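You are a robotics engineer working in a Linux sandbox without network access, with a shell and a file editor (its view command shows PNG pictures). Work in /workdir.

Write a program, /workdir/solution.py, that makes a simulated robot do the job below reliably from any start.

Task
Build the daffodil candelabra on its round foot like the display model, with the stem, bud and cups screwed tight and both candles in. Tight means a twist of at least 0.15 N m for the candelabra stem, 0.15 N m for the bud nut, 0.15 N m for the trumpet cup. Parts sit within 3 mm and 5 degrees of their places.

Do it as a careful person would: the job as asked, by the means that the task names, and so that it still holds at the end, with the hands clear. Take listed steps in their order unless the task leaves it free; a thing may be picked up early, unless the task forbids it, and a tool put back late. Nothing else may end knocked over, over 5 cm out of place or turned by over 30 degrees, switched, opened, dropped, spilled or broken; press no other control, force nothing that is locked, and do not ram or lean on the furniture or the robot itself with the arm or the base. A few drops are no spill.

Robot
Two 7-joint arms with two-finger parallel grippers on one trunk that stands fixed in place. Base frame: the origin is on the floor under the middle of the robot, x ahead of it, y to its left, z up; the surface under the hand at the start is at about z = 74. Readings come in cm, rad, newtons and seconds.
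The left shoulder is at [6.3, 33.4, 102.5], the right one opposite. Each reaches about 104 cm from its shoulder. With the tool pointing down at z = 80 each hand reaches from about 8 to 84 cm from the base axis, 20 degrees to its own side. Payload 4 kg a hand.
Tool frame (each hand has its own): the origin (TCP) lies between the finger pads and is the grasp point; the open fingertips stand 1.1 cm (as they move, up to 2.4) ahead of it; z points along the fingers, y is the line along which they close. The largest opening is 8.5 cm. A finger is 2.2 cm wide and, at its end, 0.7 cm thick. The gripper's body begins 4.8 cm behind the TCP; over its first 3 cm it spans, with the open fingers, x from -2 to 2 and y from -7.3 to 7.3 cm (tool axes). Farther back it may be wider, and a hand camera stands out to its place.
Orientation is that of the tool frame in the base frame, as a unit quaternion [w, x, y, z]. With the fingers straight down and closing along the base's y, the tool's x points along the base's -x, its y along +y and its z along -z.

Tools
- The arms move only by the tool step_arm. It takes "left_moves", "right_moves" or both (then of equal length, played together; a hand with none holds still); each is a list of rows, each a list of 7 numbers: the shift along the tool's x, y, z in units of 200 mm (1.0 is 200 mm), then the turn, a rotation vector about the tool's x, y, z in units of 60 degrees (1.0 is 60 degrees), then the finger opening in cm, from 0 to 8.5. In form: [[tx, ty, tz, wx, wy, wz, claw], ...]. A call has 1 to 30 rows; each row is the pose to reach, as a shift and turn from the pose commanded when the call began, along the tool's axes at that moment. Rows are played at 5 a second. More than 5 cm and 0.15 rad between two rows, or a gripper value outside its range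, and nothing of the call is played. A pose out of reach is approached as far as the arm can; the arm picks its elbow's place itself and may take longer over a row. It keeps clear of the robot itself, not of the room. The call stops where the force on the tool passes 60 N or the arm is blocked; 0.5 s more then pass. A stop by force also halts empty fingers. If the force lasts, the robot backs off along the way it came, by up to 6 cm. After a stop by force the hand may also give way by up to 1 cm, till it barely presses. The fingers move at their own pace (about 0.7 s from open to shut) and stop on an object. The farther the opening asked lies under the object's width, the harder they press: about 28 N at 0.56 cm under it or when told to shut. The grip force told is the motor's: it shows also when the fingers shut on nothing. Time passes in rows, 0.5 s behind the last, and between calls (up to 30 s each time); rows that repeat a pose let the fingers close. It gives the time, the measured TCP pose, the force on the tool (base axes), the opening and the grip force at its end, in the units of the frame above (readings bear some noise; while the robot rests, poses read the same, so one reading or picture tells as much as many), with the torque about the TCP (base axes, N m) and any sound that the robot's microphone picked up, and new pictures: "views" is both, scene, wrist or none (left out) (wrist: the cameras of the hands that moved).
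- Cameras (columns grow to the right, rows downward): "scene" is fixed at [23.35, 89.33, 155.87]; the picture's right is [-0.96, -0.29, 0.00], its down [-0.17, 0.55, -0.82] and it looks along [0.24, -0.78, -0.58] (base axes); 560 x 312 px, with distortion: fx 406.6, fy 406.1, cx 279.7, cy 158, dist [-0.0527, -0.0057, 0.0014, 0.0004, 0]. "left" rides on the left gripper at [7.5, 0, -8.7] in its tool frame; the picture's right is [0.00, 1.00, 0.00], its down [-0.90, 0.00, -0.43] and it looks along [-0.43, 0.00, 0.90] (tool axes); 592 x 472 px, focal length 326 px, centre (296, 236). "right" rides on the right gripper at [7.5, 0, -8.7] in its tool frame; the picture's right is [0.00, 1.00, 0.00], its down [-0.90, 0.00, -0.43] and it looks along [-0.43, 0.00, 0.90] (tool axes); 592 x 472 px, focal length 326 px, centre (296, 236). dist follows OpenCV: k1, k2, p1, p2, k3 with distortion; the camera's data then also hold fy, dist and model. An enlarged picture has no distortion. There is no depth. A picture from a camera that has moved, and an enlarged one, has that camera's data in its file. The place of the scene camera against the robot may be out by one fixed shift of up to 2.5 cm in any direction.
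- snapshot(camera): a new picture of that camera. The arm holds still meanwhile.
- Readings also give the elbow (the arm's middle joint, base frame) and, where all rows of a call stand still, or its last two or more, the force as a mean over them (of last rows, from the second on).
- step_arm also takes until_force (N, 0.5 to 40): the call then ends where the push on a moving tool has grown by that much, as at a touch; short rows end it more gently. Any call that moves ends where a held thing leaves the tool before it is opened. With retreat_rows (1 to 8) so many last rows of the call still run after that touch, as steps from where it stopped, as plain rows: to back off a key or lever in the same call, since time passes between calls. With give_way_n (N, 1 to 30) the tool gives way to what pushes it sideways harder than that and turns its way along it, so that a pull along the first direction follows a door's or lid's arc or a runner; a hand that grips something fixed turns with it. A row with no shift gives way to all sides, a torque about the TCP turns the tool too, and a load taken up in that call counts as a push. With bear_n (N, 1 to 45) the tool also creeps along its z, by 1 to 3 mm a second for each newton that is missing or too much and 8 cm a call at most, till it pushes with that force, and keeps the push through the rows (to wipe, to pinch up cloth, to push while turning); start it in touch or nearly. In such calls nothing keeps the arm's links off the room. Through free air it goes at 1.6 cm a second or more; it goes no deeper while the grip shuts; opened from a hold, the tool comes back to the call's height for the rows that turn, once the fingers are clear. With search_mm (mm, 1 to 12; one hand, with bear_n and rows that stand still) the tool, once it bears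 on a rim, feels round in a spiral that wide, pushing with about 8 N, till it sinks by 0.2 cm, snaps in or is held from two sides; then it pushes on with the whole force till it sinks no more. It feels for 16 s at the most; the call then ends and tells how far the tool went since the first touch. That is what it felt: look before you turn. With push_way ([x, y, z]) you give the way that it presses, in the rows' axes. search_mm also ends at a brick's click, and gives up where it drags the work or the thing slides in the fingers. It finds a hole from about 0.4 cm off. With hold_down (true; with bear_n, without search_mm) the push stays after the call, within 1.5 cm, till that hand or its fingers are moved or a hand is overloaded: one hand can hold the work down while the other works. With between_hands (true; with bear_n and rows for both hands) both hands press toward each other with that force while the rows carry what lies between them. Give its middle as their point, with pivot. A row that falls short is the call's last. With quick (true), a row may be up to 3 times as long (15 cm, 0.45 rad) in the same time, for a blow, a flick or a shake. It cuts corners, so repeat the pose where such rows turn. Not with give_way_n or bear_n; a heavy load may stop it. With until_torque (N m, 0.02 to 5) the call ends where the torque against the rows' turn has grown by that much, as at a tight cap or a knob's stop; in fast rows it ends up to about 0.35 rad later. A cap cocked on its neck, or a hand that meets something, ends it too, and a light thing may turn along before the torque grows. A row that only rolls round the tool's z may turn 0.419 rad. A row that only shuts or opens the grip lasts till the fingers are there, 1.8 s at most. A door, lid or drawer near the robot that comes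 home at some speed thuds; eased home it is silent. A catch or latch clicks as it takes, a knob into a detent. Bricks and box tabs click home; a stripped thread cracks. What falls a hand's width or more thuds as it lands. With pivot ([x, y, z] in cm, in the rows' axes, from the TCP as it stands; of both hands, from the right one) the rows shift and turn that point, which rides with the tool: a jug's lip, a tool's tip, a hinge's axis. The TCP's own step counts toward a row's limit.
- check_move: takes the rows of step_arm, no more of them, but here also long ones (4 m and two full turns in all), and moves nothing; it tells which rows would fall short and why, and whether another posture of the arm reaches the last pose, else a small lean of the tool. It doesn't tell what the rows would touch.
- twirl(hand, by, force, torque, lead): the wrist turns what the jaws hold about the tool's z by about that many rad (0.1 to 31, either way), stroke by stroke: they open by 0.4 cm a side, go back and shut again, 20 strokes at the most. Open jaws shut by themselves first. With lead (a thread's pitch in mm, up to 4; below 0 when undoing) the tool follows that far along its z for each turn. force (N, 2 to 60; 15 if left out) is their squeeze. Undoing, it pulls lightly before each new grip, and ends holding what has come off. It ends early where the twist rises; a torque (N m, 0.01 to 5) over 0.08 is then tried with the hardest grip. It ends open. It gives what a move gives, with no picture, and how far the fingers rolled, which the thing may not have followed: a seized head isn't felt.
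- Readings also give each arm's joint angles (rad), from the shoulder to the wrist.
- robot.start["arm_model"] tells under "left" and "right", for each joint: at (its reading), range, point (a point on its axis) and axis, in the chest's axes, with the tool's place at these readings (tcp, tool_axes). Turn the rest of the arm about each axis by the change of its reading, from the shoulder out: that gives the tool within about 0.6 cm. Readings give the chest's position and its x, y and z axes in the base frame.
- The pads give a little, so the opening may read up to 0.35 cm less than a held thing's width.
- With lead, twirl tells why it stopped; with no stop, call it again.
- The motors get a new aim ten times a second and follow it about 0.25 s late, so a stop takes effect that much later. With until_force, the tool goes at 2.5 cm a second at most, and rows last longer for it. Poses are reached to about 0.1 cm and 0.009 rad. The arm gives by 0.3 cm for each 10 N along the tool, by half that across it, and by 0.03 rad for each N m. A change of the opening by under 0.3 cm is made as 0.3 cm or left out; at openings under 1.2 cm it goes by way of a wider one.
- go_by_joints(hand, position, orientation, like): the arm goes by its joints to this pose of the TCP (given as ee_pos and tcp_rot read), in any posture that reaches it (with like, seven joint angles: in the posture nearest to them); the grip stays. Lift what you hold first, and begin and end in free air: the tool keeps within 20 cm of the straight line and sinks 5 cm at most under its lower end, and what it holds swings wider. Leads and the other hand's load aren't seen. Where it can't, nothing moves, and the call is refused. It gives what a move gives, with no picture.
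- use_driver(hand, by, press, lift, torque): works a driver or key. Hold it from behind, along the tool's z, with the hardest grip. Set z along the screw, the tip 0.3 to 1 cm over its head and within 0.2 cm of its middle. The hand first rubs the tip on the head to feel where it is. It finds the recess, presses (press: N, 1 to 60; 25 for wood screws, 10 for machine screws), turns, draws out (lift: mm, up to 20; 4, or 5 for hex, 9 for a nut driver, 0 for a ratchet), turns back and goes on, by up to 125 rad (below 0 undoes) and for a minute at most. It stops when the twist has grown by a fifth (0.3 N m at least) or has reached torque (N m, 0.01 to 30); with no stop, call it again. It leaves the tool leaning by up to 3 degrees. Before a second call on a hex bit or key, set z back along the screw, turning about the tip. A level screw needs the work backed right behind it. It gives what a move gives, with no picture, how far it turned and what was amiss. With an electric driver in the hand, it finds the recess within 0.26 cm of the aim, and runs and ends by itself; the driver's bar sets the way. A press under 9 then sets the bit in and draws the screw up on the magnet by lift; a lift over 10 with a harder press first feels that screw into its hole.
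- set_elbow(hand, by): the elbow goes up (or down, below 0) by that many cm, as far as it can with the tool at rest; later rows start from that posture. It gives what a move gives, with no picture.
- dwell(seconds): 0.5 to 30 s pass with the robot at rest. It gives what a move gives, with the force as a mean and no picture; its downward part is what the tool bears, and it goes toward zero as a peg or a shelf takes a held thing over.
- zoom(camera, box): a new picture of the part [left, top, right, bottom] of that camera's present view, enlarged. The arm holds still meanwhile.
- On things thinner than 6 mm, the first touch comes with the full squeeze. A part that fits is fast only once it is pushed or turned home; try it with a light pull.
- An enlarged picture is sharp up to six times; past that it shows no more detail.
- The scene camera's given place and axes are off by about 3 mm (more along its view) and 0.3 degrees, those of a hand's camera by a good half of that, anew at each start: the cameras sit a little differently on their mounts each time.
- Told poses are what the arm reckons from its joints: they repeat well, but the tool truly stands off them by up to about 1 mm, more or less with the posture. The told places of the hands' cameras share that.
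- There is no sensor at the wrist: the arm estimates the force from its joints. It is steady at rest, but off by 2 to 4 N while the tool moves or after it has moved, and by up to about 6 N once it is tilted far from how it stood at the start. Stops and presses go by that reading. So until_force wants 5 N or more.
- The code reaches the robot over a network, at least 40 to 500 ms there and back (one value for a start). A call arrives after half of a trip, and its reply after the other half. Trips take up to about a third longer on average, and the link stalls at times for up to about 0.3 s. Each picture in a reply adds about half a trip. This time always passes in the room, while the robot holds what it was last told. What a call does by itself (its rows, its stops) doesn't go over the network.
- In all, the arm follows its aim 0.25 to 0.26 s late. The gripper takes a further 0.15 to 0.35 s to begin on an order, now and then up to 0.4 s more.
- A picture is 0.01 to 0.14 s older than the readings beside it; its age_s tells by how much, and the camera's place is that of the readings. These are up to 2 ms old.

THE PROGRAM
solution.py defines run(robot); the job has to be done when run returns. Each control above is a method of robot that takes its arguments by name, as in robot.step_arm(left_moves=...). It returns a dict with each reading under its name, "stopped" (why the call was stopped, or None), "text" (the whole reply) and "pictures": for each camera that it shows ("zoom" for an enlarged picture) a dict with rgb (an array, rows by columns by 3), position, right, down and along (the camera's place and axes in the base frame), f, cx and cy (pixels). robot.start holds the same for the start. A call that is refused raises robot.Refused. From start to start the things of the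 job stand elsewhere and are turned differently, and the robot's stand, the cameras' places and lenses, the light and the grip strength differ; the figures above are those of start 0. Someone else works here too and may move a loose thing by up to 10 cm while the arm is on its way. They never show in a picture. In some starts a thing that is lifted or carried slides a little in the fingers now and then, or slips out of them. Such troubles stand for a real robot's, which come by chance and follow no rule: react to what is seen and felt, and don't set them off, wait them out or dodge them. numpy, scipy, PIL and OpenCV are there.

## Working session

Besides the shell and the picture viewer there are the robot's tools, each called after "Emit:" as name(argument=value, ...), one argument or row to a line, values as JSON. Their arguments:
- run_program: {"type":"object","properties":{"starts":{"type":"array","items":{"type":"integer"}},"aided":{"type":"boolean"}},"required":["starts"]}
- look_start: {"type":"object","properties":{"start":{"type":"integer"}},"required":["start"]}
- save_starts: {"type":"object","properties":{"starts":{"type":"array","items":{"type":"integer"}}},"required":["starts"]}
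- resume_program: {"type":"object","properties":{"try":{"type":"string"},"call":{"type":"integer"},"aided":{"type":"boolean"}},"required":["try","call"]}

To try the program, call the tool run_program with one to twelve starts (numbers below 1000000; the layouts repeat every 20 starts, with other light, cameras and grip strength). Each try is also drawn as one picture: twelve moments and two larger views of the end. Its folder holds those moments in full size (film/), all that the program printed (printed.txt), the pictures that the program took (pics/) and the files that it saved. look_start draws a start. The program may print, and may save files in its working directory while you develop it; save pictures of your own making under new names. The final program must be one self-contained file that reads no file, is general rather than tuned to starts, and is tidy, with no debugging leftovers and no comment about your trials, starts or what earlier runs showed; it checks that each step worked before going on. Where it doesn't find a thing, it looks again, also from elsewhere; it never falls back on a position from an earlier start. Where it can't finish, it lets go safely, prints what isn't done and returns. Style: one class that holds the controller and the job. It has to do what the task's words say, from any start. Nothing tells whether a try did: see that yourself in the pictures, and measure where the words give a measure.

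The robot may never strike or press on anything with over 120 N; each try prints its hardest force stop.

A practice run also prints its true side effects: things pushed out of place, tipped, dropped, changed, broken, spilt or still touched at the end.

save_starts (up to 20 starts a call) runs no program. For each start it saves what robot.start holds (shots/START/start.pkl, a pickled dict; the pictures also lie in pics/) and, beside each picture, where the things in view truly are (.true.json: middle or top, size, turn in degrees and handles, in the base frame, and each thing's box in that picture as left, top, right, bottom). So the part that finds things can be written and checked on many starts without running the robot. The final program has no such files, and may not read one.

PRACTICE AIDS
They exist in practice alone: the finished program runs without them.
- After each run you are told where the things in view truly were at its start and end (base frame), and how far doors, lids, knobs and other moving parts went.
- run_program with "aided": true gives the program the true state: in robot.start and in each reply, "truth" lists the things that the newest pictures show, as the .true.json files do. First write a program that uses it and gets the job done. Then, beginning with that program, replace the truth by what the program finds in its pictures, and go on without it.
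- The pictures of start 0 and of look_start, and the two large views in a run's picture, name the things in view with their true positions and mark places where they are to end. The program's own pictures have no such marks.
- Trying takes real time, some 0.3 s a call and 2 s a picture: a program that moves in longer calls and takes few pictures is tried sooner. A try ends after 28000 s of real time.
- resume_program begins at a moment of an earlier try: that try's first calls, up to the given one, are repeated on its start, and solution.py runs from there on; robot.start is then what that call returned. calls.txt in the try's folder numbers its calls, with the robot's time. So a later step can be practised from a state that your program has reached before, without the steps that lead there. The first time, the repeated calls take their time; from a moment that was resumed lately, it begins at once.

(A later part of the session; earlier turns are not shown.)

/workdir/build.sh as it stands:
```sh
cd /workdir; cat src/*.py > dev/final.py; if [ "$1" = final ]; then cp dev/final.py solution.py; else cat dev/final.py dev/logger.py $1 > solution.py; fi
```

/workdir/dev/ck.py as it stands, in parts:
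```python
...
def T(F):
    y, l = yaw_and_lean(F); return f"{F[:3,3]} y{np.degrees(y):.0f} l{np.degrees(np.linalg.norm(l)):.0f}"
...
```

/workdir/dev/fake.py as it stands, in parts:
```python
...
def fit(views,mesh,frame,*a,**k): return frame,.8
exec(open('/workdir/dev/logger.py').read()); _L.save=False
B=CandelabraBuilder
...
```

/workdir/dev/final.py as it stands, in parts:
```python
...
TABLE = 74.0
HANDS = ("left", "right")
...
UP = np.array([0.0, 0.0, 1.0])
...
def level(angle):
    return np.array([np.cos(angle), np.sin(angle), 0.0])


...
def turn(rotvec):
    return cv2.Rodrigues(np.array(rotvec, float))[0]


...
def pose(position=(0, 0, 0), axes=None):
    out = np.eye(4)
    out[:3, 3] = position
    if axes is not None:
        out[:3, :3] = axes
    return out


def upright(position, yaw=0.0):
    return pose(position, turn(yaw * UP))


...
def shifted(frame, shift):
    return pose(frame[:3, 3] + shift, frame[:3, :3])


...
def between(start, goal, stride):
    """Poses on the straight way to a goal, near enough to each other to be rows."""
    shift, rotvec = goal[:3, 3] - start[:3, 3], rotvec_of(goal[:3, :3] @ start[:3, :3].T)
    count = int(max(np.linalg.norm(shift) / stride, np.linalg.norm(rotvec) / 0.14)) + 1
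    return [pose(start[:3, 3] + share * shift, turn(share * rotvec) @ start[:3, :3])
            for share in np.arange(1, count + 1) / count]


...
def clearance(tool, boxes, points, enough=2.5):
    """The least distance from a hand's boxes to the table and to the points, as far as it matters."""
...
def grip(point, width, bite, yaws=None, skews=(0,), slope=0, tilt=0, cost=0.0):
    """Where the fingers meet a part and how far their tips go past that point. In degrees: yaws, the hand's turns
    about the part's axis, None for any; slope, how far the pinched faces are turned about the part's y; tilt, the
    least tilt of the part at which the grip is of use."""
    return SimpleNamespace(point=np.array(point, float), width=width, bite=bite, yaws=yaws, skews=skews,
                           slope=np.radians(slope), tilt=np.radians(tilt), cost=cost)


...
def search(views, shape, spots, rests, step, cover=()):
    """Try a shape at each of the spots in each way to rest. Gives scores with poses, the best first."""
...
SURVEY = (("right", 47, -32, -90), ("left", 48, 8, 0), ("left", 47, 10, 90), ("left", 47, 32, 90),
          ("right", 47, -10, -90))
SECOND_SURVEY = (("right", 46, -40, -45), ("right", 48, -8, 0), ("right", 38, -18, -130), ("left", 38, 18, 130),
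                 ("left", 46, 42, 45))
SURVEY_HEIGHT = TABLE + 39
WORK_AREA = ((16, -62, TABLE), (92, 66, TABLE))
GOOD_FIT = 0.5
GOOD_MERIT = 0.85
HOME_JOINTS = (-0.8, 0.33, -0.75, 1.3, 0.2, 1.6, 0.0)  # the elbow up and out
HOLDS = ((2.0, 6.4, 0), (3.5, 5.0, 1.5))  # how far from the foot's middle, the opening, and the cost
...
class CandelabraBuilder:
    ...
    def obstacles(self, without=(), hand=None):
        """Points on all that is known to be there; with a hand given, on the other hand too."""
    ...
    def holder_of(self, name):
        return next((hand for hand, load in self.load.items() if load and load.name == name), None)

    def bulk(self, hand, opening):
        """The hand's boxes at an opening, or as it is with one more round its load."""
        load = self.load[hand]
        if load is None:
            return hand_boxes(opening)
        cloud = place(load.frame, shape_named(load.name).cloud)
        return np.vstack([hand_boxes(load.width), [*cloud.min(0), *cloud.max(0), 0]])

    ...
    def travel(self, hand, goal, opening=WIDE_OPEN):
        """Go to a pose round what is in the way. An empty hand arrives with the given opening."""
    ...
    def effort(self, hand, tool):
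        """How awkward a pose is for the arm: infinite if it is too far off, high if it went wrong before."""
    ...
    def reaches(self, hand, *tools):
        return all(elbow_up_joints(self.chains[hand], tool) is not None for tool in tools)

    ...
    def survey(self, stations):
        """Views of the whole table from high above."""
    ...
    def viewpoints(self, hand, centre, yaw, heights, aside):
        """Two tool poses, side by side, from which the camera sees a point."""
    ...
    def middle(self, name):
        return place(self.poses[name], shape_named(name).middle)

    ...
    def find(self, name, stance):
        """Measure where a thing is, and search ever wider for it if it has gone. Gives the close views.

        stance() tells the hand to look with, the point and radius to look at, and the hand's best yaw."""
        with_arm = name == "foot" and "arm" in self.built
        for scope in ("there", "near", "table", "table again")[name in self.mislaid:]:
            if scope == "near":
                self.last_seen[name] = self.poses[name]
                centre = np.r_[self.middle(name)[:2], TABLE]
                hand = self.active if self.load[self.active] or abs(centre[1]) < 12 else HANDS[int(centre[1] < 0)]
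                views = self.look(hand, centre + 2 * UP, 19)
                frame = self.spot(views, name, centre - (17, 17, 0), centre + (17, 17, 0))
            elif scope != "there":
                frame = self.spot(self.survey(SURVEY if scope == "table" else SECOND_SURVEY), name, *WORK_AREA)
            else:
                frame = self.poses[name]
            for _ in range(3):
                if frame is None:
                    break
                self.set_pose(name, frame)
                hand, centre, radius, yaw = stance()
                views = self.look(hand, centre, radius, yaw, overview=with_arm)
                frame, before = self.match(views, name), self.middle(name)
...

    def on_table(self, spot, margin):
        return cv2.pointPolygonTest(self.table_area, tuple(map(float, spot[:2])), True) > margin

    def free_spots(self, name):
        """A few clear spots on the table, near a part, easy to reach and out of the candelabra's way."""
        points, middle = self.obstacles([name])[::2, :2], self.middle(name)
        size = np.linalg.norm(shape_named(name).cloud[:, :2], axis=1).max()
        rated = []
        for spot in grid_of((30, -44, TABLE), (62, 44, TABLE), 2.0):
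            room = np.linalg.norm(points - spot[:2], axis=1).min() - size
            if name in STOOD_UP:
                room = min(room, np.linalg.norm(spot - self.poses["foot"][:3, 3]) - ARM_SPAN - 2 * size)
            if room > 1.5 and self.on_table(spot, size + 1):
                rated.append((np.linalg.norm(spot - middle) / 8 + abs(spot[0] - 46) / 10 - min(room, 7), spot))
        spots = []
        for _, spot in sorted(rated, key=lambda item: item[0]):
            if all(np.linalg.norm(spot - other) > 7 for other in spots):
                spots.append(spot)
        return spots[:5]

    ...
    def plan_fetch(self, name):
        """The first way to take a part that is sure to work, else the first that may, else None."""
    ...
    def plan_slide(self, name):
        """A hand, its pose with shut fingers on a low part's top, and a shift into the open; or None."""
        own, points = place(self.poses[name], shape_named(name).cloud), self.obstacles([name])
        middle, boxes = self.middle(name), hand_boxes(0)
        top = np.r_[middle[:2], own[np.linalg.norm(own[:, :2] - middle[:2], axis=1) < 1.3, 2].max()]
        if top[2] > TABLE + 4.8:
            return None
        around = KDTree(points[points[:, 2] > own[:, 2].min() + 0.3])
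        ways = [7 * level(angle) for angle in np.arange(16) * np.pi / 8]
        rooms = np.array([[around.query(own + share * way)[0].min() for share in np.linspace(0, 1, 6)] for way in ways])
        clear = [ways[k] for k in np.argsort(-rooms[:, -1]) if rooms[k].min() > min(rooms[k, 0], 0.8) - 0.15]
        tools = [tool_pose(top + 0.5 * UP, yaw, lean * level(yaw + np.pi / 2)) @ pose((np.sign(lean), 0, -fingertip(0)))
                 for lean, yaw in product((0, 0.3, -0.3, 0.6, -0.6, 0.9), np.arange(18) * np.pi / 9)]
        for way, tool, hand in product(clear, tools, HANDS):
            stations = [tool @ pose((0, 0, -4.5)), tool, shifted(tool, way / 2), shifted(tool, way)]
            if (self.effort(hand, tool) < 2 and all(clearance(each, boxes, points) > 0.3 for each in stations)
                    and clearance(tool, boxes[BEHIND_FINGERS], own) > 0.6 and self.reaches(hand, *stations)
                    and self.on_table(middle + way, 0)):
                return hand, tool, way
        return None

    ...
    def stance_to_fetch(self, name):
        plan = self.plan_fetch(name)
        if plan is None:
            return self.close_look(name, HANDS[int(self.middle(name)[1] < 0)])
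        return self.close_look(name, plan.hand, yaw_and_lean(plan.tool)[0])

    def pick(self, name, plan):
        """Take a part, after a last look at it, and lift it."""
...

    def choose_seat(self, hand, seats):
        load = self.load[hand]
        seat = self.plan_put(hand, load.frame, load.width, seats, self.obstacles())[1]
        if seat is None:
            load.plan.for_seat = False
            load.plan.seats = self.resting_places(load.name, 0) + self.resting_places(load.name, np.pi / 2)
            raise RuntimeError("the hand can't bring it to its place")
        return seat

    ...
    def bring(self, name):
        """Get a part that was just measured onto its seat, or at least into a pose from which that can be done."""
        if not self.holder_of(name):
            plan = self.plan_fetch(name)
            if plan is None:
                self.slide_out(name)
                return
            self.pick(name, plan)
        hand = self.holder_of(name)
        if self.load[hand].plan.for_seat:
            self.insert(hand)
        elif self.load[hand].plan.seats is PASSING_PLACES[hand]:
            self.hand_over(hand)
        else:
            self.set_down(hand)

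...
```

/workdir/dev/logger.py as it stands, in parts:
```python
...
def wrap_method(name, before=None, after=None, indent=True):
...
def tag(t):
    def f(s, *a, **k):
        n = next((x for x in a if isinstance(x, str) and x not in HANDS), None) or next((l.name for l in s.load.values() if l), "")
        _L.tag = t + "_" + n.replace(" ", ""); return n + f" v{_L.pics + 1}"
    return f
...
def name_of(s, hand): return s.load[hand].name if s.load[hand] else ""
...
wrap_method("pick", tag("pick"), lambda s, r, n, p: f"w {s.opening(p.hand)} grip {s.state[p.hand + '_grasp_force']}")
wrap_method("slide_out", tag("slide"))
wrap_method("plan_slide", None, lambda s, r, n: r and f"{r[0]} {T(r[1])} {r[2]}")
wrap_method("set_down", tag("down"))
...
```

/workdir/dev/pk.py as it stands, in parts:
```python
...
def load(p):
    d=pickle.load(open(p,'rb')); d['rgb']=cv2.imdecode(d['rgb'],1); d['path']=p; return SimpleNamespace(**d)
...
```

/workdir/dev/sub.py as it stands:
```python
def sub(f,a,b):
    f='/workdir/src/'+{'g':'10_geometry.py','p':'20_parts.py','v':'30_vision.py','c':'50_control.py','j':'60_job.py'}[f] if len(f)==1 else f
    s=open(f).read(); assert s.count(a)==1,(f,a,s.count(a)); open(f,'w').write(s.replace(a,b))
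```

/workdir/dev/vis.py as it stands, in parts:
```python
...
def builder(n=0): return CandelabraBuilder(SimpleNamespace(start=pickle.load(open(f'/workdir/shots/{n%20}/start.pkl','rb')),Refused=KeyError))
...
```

View /workdir/view/s212.png

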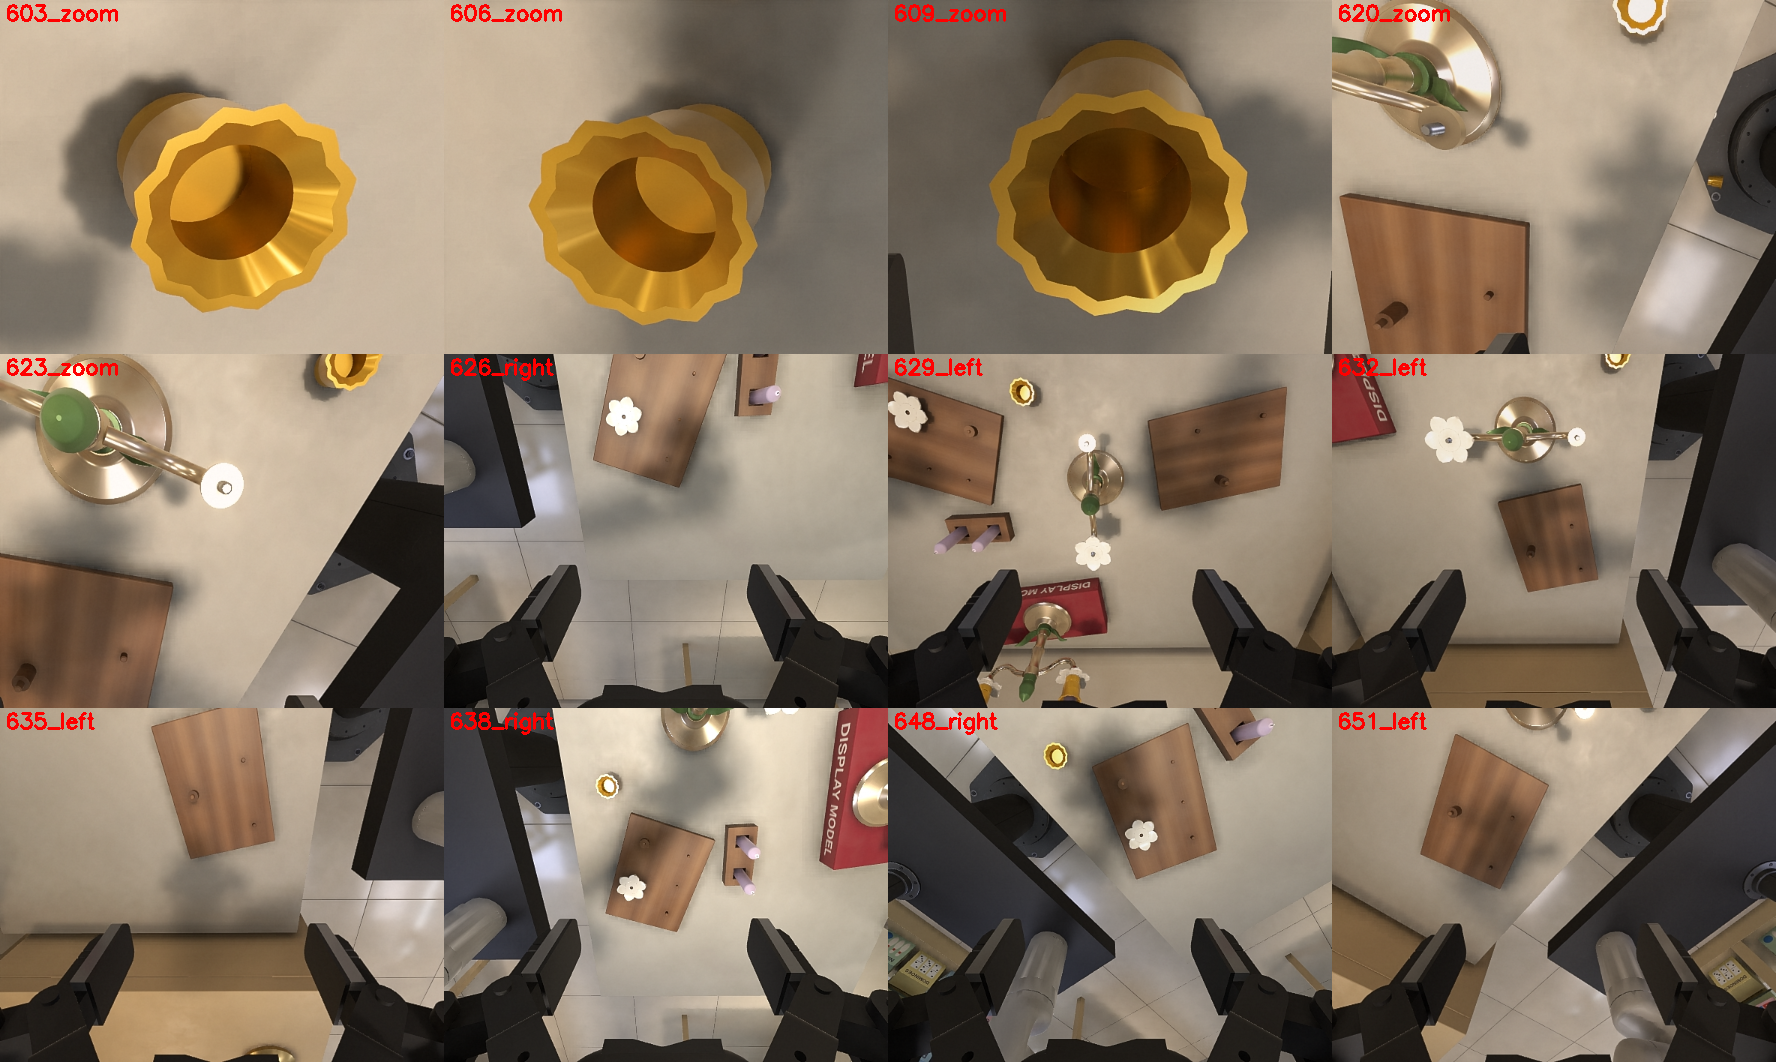

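View /workdir/view/s215.png

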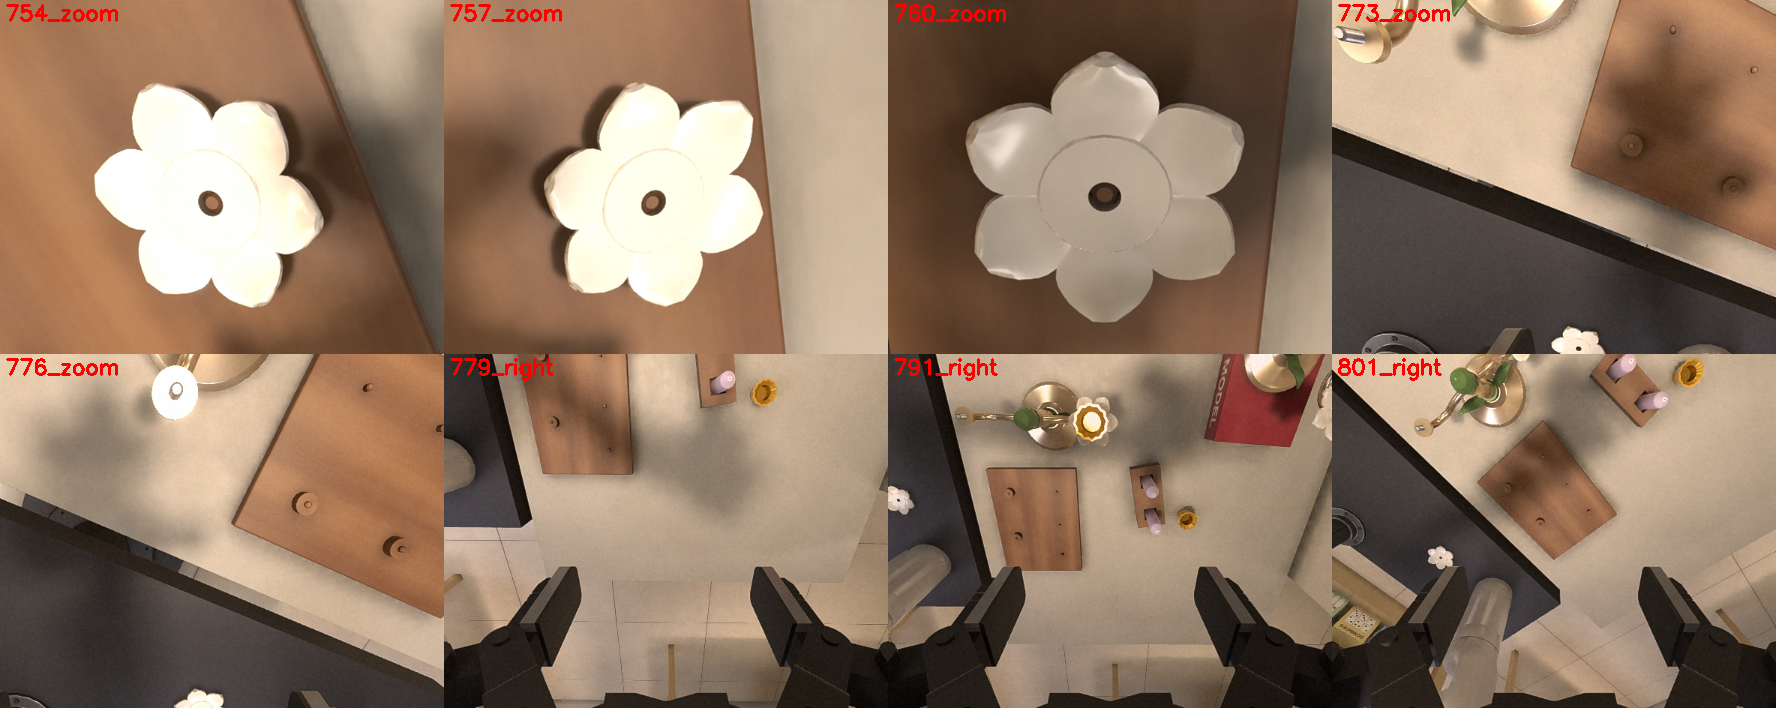

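```bash
cd /workdir && cat dev/drops.py; python dev/drops.py runs/0[1-3]*_start* 2>&1 | cut -c1-200 | tail -60
```

```text
import sys,pickle,time,glob
exec(''.join(open(f).read() for f in sorted(glob.glob('/workdir/src/*.py'))))
np.set_printoptions(precision=1,suppress=True)
seed=int(sys.argv[1]); rng=np.random.default_rng(seed)
cks={}
for r in sorted(glob.glob('/workdir/runs/02[12]_start*')):
    cks[r]=sorted(glob.glob(r+'/ck*.pkl'))
runs=list(cks)
for it in range(int(sys.argv[2])):
    r=runs[rng.integers(len(runs))]; name=list(STEPS)[rng.integers(10)]
    if len(sys.argv)>3: name=sys.argv[3]
    d=None
    for c in cks[r]:
        d=pickle.load(open(c,'rb'))
        if len(d['built'])==list(STEPS).index(name)+1: break
    else: continue
    n=int(r.split('start')[1])%20
    b=CandelabraBuilder(SimpleNamespace(start=pickle.load(open(f'/workdir/shots/{n}/start.pkl','rb')))); d.pop('lens'); vars(b).update(d)
    if b.direction is None: continue
    sh=shape_named(name); src=b.middle(name)[:2].copy(); dst=b.seat(name)[:2,3]
    pts=b.obstacles([name])
    for _ in range(200):
        rest=[x for x in sh.rests if x[1]==0]; rest=rest[rng.integers(len(rest))][0]
        if kind_of(name) in('stem','candle'): rest=sh.rests[1][0]
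        axes=turn(rng.uniform(0,7)*UP)@turn([np.radians(rest),0,0])
        if kind_of(name) in('petals','cup'): axes=axes@turn(rng.uniform(0,7)*UP)
        xy=src+rng.uniform(0,1)*(dst-src)+rng.normal(0,4,2)
        F=pose((0,0,-np.min(sh.cloud@axes[2])),axes); F[:2,3]=xy-place(F,sh.middle)[:2]
        g=b.on_ground(np.c_[place(F,sh.cloud)[:,:2],np.full(len(sh.cloud),TABLE)])[:,2]
        if np.ptp(g)>0: continue
        F[2,3]+=g[0]+.18*(rest==180 and kind_of(name)=="petals"); c=place(F,sh.cloud)
        if c[:,0].min()<21: continue
        near=pts[(np.linalg.norm(pts[:,:2]-xy,axis=1)<14)&(pts[:,2]>g[0]+.1)]
        if len(near) and np.linalg.norm(near[:,None]-c[None,::3],axis=2).min()<.45: continue
        break
    else: continue
    b.poses[name]=F; t=time.process_time(); chain=[]
    for k in range(4):
        p=b.plan_fetch(name)
        if p is None: chain.append('NONE'); break
        chain.append(('seat' if p.for_seat else 'pass' if p.seats is PASSING_PLACES[p.hand] else 'down')+('' if p.sure else '?'))
        if chain[-1][0]!='d': break
        s=b.plan_put(p.hand,inverse(p.tool)@b.poses[name],p.grip.width,p.seats,b.obstacles([name]))[1]
        if s is None: chain.append('NOPUT'); break
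        b.poses[name]=s
    print(name,rest,r[-12:],c.mean(0),'yaw',round(np.degrees(bearing(F[:3,2] if rest>30 and rest<170 else F[:3,0]))),'foot',round(np.linalg.norm(xy-b.poses['foot'][:2,3]),1),' '.join(chain),f'{time.process_time()-t:.0f}s',flush=True)
    if 'NO' in chain[-1]:
        b.poses[name]=F; pickle.dump((n,name,{k:v for k,v in vars(b).items() if k!='robot'}),open(f'/tmp/drop_{seed}_{it}.pkl','wb'))
Traceback (most recent call last):
  File "/workdir/dev/drops.py", line 4, in <module>
    seed=int(sys.argv[1]); rng=np.random.default_rng(seed)
ValueError: invalid literal for int() with base 10: 'runs/010_start30'
```

```bash
cd /workdir && cat > dev/slips.py <<'E'
import glob,re,numpy as np
for r in sorted(glob.glob('runs/0[0-3]*_start*')):
    try: L=open(r+'/log.txt').read().split('\n')
    except: continue
    for i,l in enumerate(L):
        if 'left the tool' in l and i+1<len(L) and any('slipped' in x for x in L[i+1:i+3]):
            m=re.search(r'\[ *(-?[\d.]+) +(-?[\d.]+) +(-?[\d.]+) *\]',l); p=np.array(m.groups(),float); t=float(l.split()[0])
            pk=[x for x in L[:i] if 'pick ->' in x][-1:]; name=[x for x in L[:i] if re.search(r' pick \w',x)][-1:]
            g=[x for x in L[:i] if "'until_force': 10" in x][-1:]
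            gp=np.array(re.search(r'\[ *(-?[\d.]+) +(-?[\d.]+) +(-?[\d.]+) *\]',g[0]).groups(),float) if g else p
            tg=float(g[0].split()[0]) if g else 0
            nxt=[x for x in L[i:i+80] if ' match ->' in x and 'None' not in x and 'foot' not in x][:1]
            q=re.search(r'\[ *(-?[\d.]+) +(-?[\d.]+) +(-?[\d.]+) *\] y(-?\d+) t([\d.]+)',nxt[0]) if nxt else None
            qq=np.array(q.groups(),float) if q else None
            print(r[5:].ljust(13),(name[0].split('pick')[1].split(' v')[0] if name else '').ljust(10),'dt %4.1f'%(t-tg),'at',p,'rise %4.1f'%(p[2]-gp[2]),'moved %4.1f'%np.linalg.norm(p[:2]-gp[:2]),'| lands',None if qq is None else (qq[:2],round(float(np.linalg.norm(qq[:2]-p[:2])),1),int(qq[4])))
E
python dev/slips.py
```

```text
014_start17    bud       dt  5.3 at [56.07  1.84 80.82] rise  3.5 moved  8.4 | lands (array([60.03,  1.61]), 4.0, 105)
018_start10    cup 2     dt  5.6 at [55.14 -0.93 83.63] rise  6.6 moved  4.7 | lands (array([59.12, -3.75]), 4.9, 84)
018_start17    bud       dt  2.4 at [60.13 -5.8  80.19] rise  3.1 moved  0.1 | lands (array([62.73, -3.85]), 3.2, 85)
018_start17    collar    dt  3.0 at [48.28 26.98 80.14] rise  3.5 moved  0.0 | lands (array([47.83, 28.49]), 1.6, 0)
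018_start8     bud       dt  3.3 at [37.23 -3.82 80.66] rise  3.6 moved  0.0 | lands (array([35.3 , -5.15]), 2.3, 84)
021_start105   arm       dt  3.6 at [43.87 36.32 83.66] rise  3.6 moved  0.1 | lands (array([43.77, 36.3 ]), 0.1, 0)
021_start108   collar    dt  5.3 at [40.48  1.66 82.57] rise  5.9 moved 13.7 | lands (array([33.82,  2.55]), 6.7, 90)
021_start108   collar    dt  4.3 at [29.45 -3.86 82.61] rise  5.0 moved  0.1 | lands (array([29.28, -2.08]), 1.8, 113)
021_start108   collar    dt  5.1 at [27.37 -3.55 83.48] rise  6.5 moved  2.4 | lands (array([29.67, -5.06]), 2.8, 0)
021_start111   stem      dt  3.1 at [53.1  27.87 88.12] rise  3.5 moved  0.0 | lands (array([53.07, 27.99]), 0.1, 0)
021_start111   cup 2     dt  3.5 at [60.3  -1.07 81.71] rise  3.5 moved  0.0 | lands (array([60.11, -0.9 ]), 0.3, 0)
022_start114   bud       dt  4.7 at [61.83 19.67 81.43] rise  4.1 moved  0.3 | lands (array([61.93, 18.22]), 1.5, 0)
022_start128   arm       dt  2.7 at [42.98 16.96 83.35] rise  3.3 moved  0.0 | lands (array([42.92, 16.91]), 0.1, 0)
022_start129   petals 2  dt  5.3 at [ 26.74 -11.37  90.05] rise 11.8 moved  8.2 | lands (array([25.87, -7.21]), 4.2, 179)
025_start128   petals 1  dt  2.6 at [ 43.88 -11.96  78.19] rise  1.8 moved  0.1 | lands (array([ 44.25, -11.53]), 0.6, 179)
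027_start135   arm       dt  5.6 at [45.37 15.06 88.28] rise  8.3 moved 10.2 | lands (array([51.01, 19.94]), 7.5, 90)
027_start141   bud       dt  6.5 at [ 49.49 -11.01  87.97] rise 10.5 moved  9.0 | lands (array([ 47.31, -13.1 ]), 3.0, 105)
027_start141   bud       dt  3.1 at [ 45.82 -10.29  79.01] rise  1.7 moved  0.0 | lands (array([ 47.54, -15.61]), 5.6, 85)
027_start142   bud       dt  6.6 at [ 49.73 -26.22  83.6 ] rise  6.6 moved 11.8 | lands (array([ 54.85, -28.86]), 5.8, 83)
027_start143   arm       dt  5.4 at [45.39 20.95 86.71] rise  6.6 moved  4.7 | lands (array([43.1 , 23.25]), 3.2, 90)
027_start143   arm       dt  6.0 at [35.74 19.72 85.34] rise  7.1 moved  6.1 | lands (array([45.47,  8.74]), 14.7, 58)
027_start146   arm       dt  6.6 at [35.37  6.13 92.  ] rise 11.9 moved 19.5 | lands (array([39.83,  5.61]), 4.5, 90)
027_start146   petals 1  dt  3.3 at [ 33.95 -26.17  81.21] rise  2.8 moved  0.1 | lands (array([ 33.75, -26.26]), 0.2, 0)
027_start151   stem      dt  3.9 at [53.15 28.05 87.95] rise  3.4 moved  0.1 | lands (array([53.09, 27.97]), 0.1, 0)
031_start107   cup 1     dt  4.9 at [ 33.31 -13.26  90.5 ] rise 12.5 moved  9.0 | lands None
034_start160   bud       dt  7.2 at [ 46.7  -30.33  83.46] rise  6.4 moved 18.4 | lands (array([ 55.06, -34.63]), 9.4, 105)
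034_start160   bud       dt  3.9 at [ 52.26 -34.42  80.51] rise  3.6 moved  0.0 | lands (array([ 55.02, -34.76]), 2.8, 105)
034_start160   cup 1     dt  3.1 at [5.373e+01 5.000e-02 8.176e+01] rise  3.5 moved  0.0 | lands (array([53.64,  0.18]), 0.2, 0)
034_start163   arm       dt  6.3 at [43.92 16.51 89.62] rise  9.5 moved  9.3 | lands (array([42.64, 16.21]), 1.3, 90)
034_start163   cup 2     dt  5.4 at [55.11 -5.   91.66] rise 13.5 moved  4.8 | lands (array([53.89, -8.4 ]), 3.6, 84)
034_start166   stem      dt  2.9 at [44.68 30.83 88.05] rise  3.5 moved  0.0 | lands (array([44.62, 30.79]), 0.1, 0)
034_start166   arm       dt  6.3 at [35.12  6.13 91.88] rise 11.8 moved 19.8 | lands (array([38.91,  7.23]), 3.9, 82)
034_start168   arm       dt  5.8 at [46.54 18.   95.75] rise 15.7 moved  3.6 | lands (array([50.45, 19.44]), 4.2, 90)
```

```bash
cd /workdir && python - <<'E'
exec(open('/workdir/dev/sub.py').read())
sub('j','''    def on_table(self, spot, margin):
        return cv2.pointPolygonTest(self.table_area, tuple(map(float, spot[:2])), True) > margin
''','''    def inland(self, spot):
        """How far a spot lies inside the area that is known to be table."""
        return cv2.pointPolygonTest(self.table_area, tuple(map(float, spot[:2])), True)
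''')
sub('j','room > 1.5 and self.on_table(spot, size + 1):','room > 1.5 and self.inland(spot) > size + 1:')
sub('j','and self.on_table(middle + way, 0)):','and self.inland(middle + way) > 0):')
sub('j','''    def choose_seat(self, hand, seats):
''','''    def carry_inland(self, hand):
        """Take the load in from the table's edge before it is raised, if there is a low way that is clear."""
        name, tool = self.load[hand].name, self.tool(hand)
        boxes, points = self.bulk(hand, self.claw[hand]), self.obstacles(hand=hand)

        def risk(shift):
            spot, seat = self.middle(name) + shift, self.seat(name)[:3, 3]
            way = np.linalg.norm(shift) + np.linalg.norm((seat - spot)[:2])
            return max(0, SAFE_INLAND - self.inland(spot)) + way / 4 + shift[2] / 2

        shifts = [length * level(angle) + lift * UP
                  for length, angle, lift in product((5, 9, 13, 17, 21), np.arange(24) * np.pi / 12, (0, 3))]
        for shift in sorted((shift for shift in shifts if risk(shift) < risk(np.zeros(3)) - 1), key=risk):
            goal = shifted(tool, shift)
            stations = between(tool, goal, 1.5)[1:] + between(goal, shifted(goal, 12 * UP), 4.0)
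            if (self.effort(hand, goal) < 2 and all(clearance(each, boxes, points) > 1.5 for each in stations)
                    and self.reaches(hand, goal)):
                return self.travel(hand, goal)

    def choose_seat(self, hand, seats):
''')
sub('j','''            self.pick(name, plan)
        hand = self.holder_of(name)
''','''            self.pick(name, plan)
            if plan.for_seat:
                self.carry_inland(plan.hand)
        hand = self.holder_of(name)
''')
sub('c','''WORK_AREA = ((16, -62, TABLE), (92, 66, TABLE))
''','''WORK_AREA = ((16, -62, TABLE), (92, 66, TABLE))
WIDE_AREA = ((-6, -62, TABLE), (92, 66, TABLE))  # with the robot's own plate, onto which a part may roll
SAFE_INLAND = 14.0
''')
sub('c','''            elif scope != "there":
                frame = self.spot(self.survey(SURVEY if scope == "table" else SECOND_SURVEY), name, *WORK_AREA)
''','''            elif scope == "table":
                frame = self.spot(self.survey(SURVEY), name, *WORK_AREA)
            elif scope == "all round":
                frame = self.spot(self.survey(SECOND_SURVEY), name, *WIDE_AREA)
''')
sub('c','("there", "near", "table", "table again")','("there", "near", "table", "all round")')
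sub('/workdir/dev/logger.py','''wrap_method("slide_out", tag("slide"))''','''wrap_method("slide_out", tag("slide"))
wrap_method("carry_inland", lambda s, h: f"{name_of(s, h)} {s.middle(name_of(s, h))} inland {s.inland(s.middle(name_of(s, h))):.1f}", lambda s, r, h: f"{s.middle(name_of(s, h))} inland {s.inland(s.middle(name_of(s, h))):.1f}")''')
E
cat dev/mkresume.py; sed -n 1,40p dev/vis.py
(OMP_NUM_THREADS=1 timeout 500 python dev/fake.py 12 2>&1 | tail -2 &  OMP_NUM_THREADS=1 timeout 500 python dev/fake.py 15 2>&1 | tail -2; wait); grep -h carry_inland /tmp/fk12/log.txt /tmp/fk15/log.txt | cut -c1-120
```

```text
import sys,zlib,base64
r,n=sys.argv[1],int(sys.argv[2])
open('/workdir/dev/res.py','w').write(f"_L.resume=({n},{base64.b64encode(zlib.compress(open(f'/workdir/runs/{r}/ck{n:04d}.pkl','rb').read()))!r})\n")
import sys,glob,os,pickle,time; sys.path.insert(0,'/workdir/dev')
import numpy as np, cv2, pk
np.set_printoptions(precision=3,suppress=True,linewidth=160)
for f in sorted(glob.glob('/workdir/src/*.py'))[:3]: exec(open(f).read())
exec(''.join(open(f).read() for f in sorted(glob.glob('/workdir/src/*.py'))[3:]))
def V(p,mount=None):
    d=pk.load(p); v=view_of(d.rgb,d.f,d.centre,d.tool@(CAMERA if mount is None else mount),[(hand_mesh(d.opening),d.tool)]); v.d=d; return v
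def draw(v,items,scale=2,cover=()):
    im=cv2.resize(v.rgb,None,fx=scale,fy=scale,interpolation=cv2.INTER_CUBIC)
    for mesh,frame in items:
        p,n=outline(v,mesh,frame); p=p[uncovered(v,p,cover)]
        for u in (project(v,p)+.5)*scale-.5: cv2.circle(im,(int(round(u[0]*4)),int(round(u[1]*4))),4,(0,0,255),-1,cv2.LINE_AA,2)
    return im
def show(ims,cols=2,w=None,names=None): pk.montage(ims,names or ['']*len(ims),'/workdir/view/m.png',cols,w or ims[0].shape[1])
NAMES={'candelabra foot':'foot','leaf collar':'collar','candelabra stem':'stem','candelabra arm':'arm','bud nut':'bud','petal ring':'petals','trumpet cup':'cup','lilac candle':'candle'}
_m={}; C0=shifted(CAMERA,(0,0,.13))
def mounts(run):
    if run not in _m:
        fs=sorted(glob.glob(run+'/*finger.pkl')); out={}
        for k in(0,2):
            vs=[V(f) for f in fs[k:k+2]]
            for v in vs: v.cover=[]; v.frame=C0
            F,s=fit(vs,mesh_of(pad_skins()),pose(),[.3,.3,.3,.003,.003,.003],reach=.5)
            out[vs[0].d.hand]=inverse(F)@C0
        _m[run]=out
    return _m[run]
def VM(p):
    d=pk.load(p); return V(p,mounts(os.path.dirname(p))[d.hand])
HC={'foot':2.35,'collar':2.1,'stem':5.4,'arm':0.85,'bud':2.1,'petals':.4,'cup':1.9,'candle':5}
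def pairs(tag,kind,runs='00[78]*'):
    out=[]
    for r in sorted(glob.glob('/workdir/runs/'+runs)):
        fs=sorted(glob.glob(f'{r}/v*_{tag}_{kind}.pkl')); fs=[f for f in fs if pk.load(f).aim is not None]
        for a,b in zip(fs,fs[1:]):
            if int(os.path.basename(b)[1:4])-int(os.path.basename(a)[1:4])==1: out.append((a,b))
    return out
def surveyviews(r):
    vs=[VM(f) for f in sorted(glob.glob(r+'/*survey.pkl'))]
    for v in vs:
        g=grid_of((34,-40,74),(66,45,74),1.); p=project(v,g); p=p[uncovered(v,g,[])].astype(int); v.tint=np.median(v.chroma[p[:,1],p[:,0]],0)
The candelabra is built.
15 sim 898.6 cpu 61 calls 812 pics 156 noik 0 dir 0.0
The candelabra is built.
12 sim 887.1 cpu 89 calls 818 pics 160 noik 0 dir 0.0
  91.2 #90  carry_inland collar [66.4   1.69 78.07] inland 19.2
  91.2 #90  carry_inland -> [66.4   1.69 78.07] inland 19.2 cpu0.0
 119.5 #124  carry_inland stem [40.88 34.27 83.88] inland 3.9
 122.0 #126  carry_inland -> [51.38 16.09 83.88] inland 15.6 cpu0.1
 277.0 #260  carry_inland arm [51.84 29.04 81.85] inland 9.6
 278.3 #262  carry_inland -> [51.84 20.04 81.85] inland 15.9 cpu0.1
 311.7 #298  carry_inland bud [58.  -8.  79.5] inland 23.2
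 311.7 #298  carry_inland -> [58.  -8.  79.5] inland 23.2 cpu0.0
 490.1 #438  carry_inland petals 1 [ 40.3  -24.78  80.34] inland 6.2
 492.0 #440  carry_inland -> [ 48.8  -10.06  80.34] inland 14.1 cpu0.1
 523.8 #480  carry_inland cup 1 [38.75  7.26 79.52] inland 3.4
 525.5 #482  carry_inland -> [50.01 13.76 82.52] inland 14.3 cpu0.1
 657.9 #590  carry_inland petals 2 [ 43.24 -15.68  80.37] inland 8.8
 659.2 #592  carry_inland -> [49.61 -9.31 80.37] inland 14.9 cpu0.1
 687.5 #630  carry_inland cup 2 [37.53 -5.45 79.49] inland 2.7
 690.0 #632  carry_inland -> [ 48.79 -11.95  79.49] inland 14.2 cpu0.1
 825.9 #742  carry_inland candle 1 [ 62.08 -21.91  83.11] inland 9.0
 827.8 #744  carry_inland -> [ 55.72 -15.54  83.11] inland 17.4 cpu0.1
 860.1 #782  carry_inland candle 2 [ 62.16 -15.53  83.03] inland 14.7
 860.1 #782  carry_inland -> [ 62.16 -15.53  83.03] inland 14.7 cpu0.0
  76.6 #70  carry_inland collar [24.62 26.19 78.13] inland 1.5
  78.5 #72  carry_inland -> [36.64 14.17 78.13] inland 15.0 cpu0.1
 110.9 #108  carry_inland stem [41.58 28.26 83.82] inland 4.3
 112.6 #110  carry_inland -> [38.22 15.7  83.82] inland 16.3 cpu0.1
 271.1 #253  carry_inland arm [52.24 22.46 81.77] inland 11.1
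 272.6 #255  carry_inland -> [49.74 18.13 81.77] inland 15.5 cpu0.1
 306.4 #291  carry_inland bud [56.  -2.  79.5] inland 19.5
 306.4 #291  carry_inland -> [56.  -2.  79.5] inland 19.5 cpu0.0
 488.4 #430  carry_inland petals 1 [ 27.67 -16.24  80.42] inland 4.7
 489.7 #432  carry_inland -> [ 36.36 -13.91  80.42] inland 13.5 cpu0.1
 522.9 #472  carry_inland cup 1 [47.52  1.55 79.53] inland 25.3
 522.9 #472  carry_inland -> [47.52  1.55 79.53] inland 25.3 cpu0.0
 666.9 #583  carry_inland petals 2 [ 27.69 -25.74  80.45] inland 4.3
 668.8 #585  carry_inland -> [ 39.71 -13.72  80.45] inland 16.8 cpu0.1
 699.4 #625  carry_inland cup 2 [ 62.36 -21.28  79.47] inland 1.8
 700.7 #627  carry_inland -> [ 60.03 -12.59  79.47] inland 9.4 cpu0.1
 836.4 #736  carry_inland candle 1 [ 55.13 -20.3   83.14] inland 6.1
 838.5 #738  carry_inland -> [ 43.88 -13.8   83.14] inland 17.1 cpu0.1
 871.0 #776  carry_inland candle 2 [ 54.06 -13.9   83.09] inland 12.3
 871.0 #776  carry_inland -> [ 54.06 -13.9   83.09] inland 12.3 cpu0.0
```

```bash
cd /workdir && ls runs | grep -E "start(15|35|115|135)$"; cat > dev/mk215.py <<'E'
exec(open('/workdir/dev/ck.py').read())
import zlib,base64
for c in sorted(glob.glob('/workdir/runs/027_start135/ck*.pkl')):
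    d=pickle.load(open(c,'rb'))
    if len(d['built'])==7: break
print(c,d['built'],{k:np.round(v[:3,3],1) for k,v in d['poses'].items()})
b=builder(15); lens=d.pop('lens'); vars(b).update(d)
b.poses['foot']=pose((37,-3,74)); b.direction=np.radians(-1)
b.poses['collar']=b.seat('collar'); b.poses['stem']=b.seat('stem'); b.poses['arm']=upright(b.seat('arm')[:3,3],np.radians(-2))
for n in('bud','petals 1','cup 1'): b.poses[n]=b.seat(n)
b.poses['cup 2']=upright((62.3,-21.2,74),np.radians(-40)); b.poses['petals 2']=pose((24.4,-12.2,74))
for n,p in(('candle 1',(54,-13.7,74.8)),('candle 2',(55.1,-20.2,74.8))): b.poses[n]=pose(p)
j=json.load(open('/workdir/runs/036_start215/pics/779_right.json')) if 0 else None
d.update(poses=b.poses,direction=b.direction,mislaid={'petals 2'},mount={},tint={},shunned=[],last_seen={},claw={'left':8.5,'right':6.6},active='right',reading_error={h:pose() for h in HANDS},load={h:None for h in HANDS})
import json
for h,f in(('right','779_right'),('left','782_left')):
    j=json.load(open(f'/workdir/runs/036_start215/pics/{f}.json')); print(j); lens[h].update(f=j['f'],cx=j['cx'],cy=j['cy'])
d['lens']=lens
pickle.dump(d,open('/tmp/ck215.pkl','wb'))
open('/workdir/dev/res.py','w').write(f"_L.resume=(717,{base64.b64encode(zlib.compress(pickle.dumps(d)))!r})\n")
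# dry plan for the ring on the plate
for tilt in(0,180):
    b.poses['petals 2']=pose((4.4,-18.2,74+.6*(tilt>0)),turn(np.radians(-142)*UP)@turn([np.radians(tilt),0,0])); b.mislaid=set()
    t=time.time(); p=b.plan_fetch('petals 2'); print(tilt,p and (p.hand,T(p.tool),p.for_seat,p.sure,p.grip.width),time.time()-t)
    hand,c,r,yaw=b.stance_to_fetch('petals 2')
    try: print(hand,[T(x) for x in b.viewpoints(hand,c,yaw or 0,(17,20,24,29,36),6.5)])
    except RuntimeError as e: print(e)
E
python dev/mk215.py
```

```text
010_start35
018_start15
022_start115
023_start115
027_start135
/workdir/runs/027_start135/ck0685.pkl ['foot', 'collar', 'stem', 'arm', 'bud', 'petals 1', 'cup 1'] {'riser': array([71.8,  6. , 73.8]), 'model': array([71.8,  6. , 73.8]), 'candle block': array([ 54.6, -17. ,  74. ]), 'foot': array([36.9, -2.7, 74. ]), 'arm': array([36.9, -2.7, 86.3]), 'stem': array([36.9, -2.7, 77.8]), 'collar': array([36.9, -2.7, 76.4]), 'petals 1': array([44.9, -2.5, 88.4]), 'petals 2': array([ 27.7, -16.1,  76.6]), 'candle 1': array([ 53.9, -13.6,  74.6]), 'candle 2': array([ 55. , -20.3,  74.7]), 'cup 1': array([44.9, -2.5, 88.8]), 'cup 2': array([ 62.4, -21.1,  74.1]), 'bud': array([36.9, -2.7, 87.8]), 'petal board': array([ 32.3, -23.1,  74. ]), 'stem board': array([47.8, 21.7, 73.9])}
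{'position': [47.21, -24.65, 121.39], 'right': [1.0, 0.0049, -0.0065], 'down': [0.0072, -0.9054, 0.4246], 'along': [-0.0039, -0.4245, -0.9054], 'f': 326.1, 'cx': 296.0, 'cy': 236.0, 'age_s': 0.08}
{'position': [40.5, 7.86, 121.85], 'right': [-0.0013, 1.0, -0.0045], 'down': [0.9023, 0.003, 0.431], 'along': [0.431, -0.0034, -0.9024], 'f': 326.1, 'cx': 296.0, 'cy': 236.0, 'age_s': 0.096}
0 ('left', '[  4.406 -18.243  76.361] y98 l12', True, np.False_, 5.4) 2.972076416015625
left ['[ 10.095 -11.805  82.56 ] y98 l0', '[ -2.778 -13.614  82.56 ] y98 l0']
180 ('left', '[  4.447 -18.163  76.16 ] y38 l15', False, np.False_, 5.4) 7.892054080963135
left ['[ 10.095 -11.805  82.56 ] y98 l0', '[ -2.778 -13.614  82.56 ] y98 l0']
```

```bash
cd /workdir && bash build.sh dev/res.py
```

```text
(no output)
```

Emit:
resume_program(
  try="036_start215",
  call=717,
  aided=true,
)

```text
start 215: the program ran to its end; ended at 1524 s after 323 calls; force stops 0; side effects: none; picture: runs/037_start215/film.png
truly, at the start (base frame, cm): candelabra foot middle [37.1, -3.3, 76.3], turned 90.0 degrees; leaf collar middle [24.6, 26.3, 76.1], turned -125.0 degrees; candelabra arm middle [52.2, 22.6, 78.6], turned -80.0 degrees; petal ring middle [27.7, -16.1, 77.0], turned -90.0 degrees; lilac candle middle [54.0, -13.7, 79.8], turned -80.0 degrees; petal ring middle [27.8, -25.6, 77.0], turned -90.0 degrees; lilac candle middle [55.1, -20.2, 79.8], turned -80.0 degrees; candelabra stem middle [41.6, 28.4, 80.8], turned -80.0 degrees; bud nut middle [52.5, -4.4, 75.2], turned -106.0 degrees; trumpet cup middle [62.3, -21.2, 75.9], turned -40.0 degrees; trumpet cup middle [47.5, 1.7, 75.9], turned 141.0 degrees; candle block middle [54.5, -16.9, 75.3], turned -80.0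 degrees; parts board middle [32.2, -23.1, 75.5], turned -90.0 degrees; parts board middle [47.8, 21.8, 76.4], turned -80.0 degrees; finished display model middle [71.6, 6.1, 92.1], turned -94.0 degrees; display riser middle [71.6, 6.1, 76.5], turned -94.0 degrees
truly, at the end (base frame, cm): candelabra foot middle [36.9, -3.2, 76.3], turned 90.0 degrees; leaf collar middle [36.9, -3.1, 78.5], turned 179.0 degrees; candelabra arm middle [36.9, -3.1, 87.1], turned -4.0 degrees; petal ring middle [44.9, -3.7, 88.7], turned -4.0 degrees; lilac candle middle [44.9, -3.7, 95.1], turned -83.0 degrees; petal ring middle [29.0, -2.6, 88.7], turned -124.0 degrees; lilac candle middle [28.9, -2.6, 95.1], turned -49.0 degrees; candelabra stem middle [36.9, -3.2, 83.2], turned -133.0 degrees; bud nut middle [36.9, -3.2, 89.8], turned -103.0 degrees; trumpet cup middle [28.9, -2.6, 90.7], turned -16.0 degrees; trumpet cup middle [44.9, -3.7, 90.7], turned 2.0 degrees; parts board middle [47.8, 21.8, 76.4], turned -80.0 degrees
cup 2: tightened with 0.46 N m
The candelabra is built.
```

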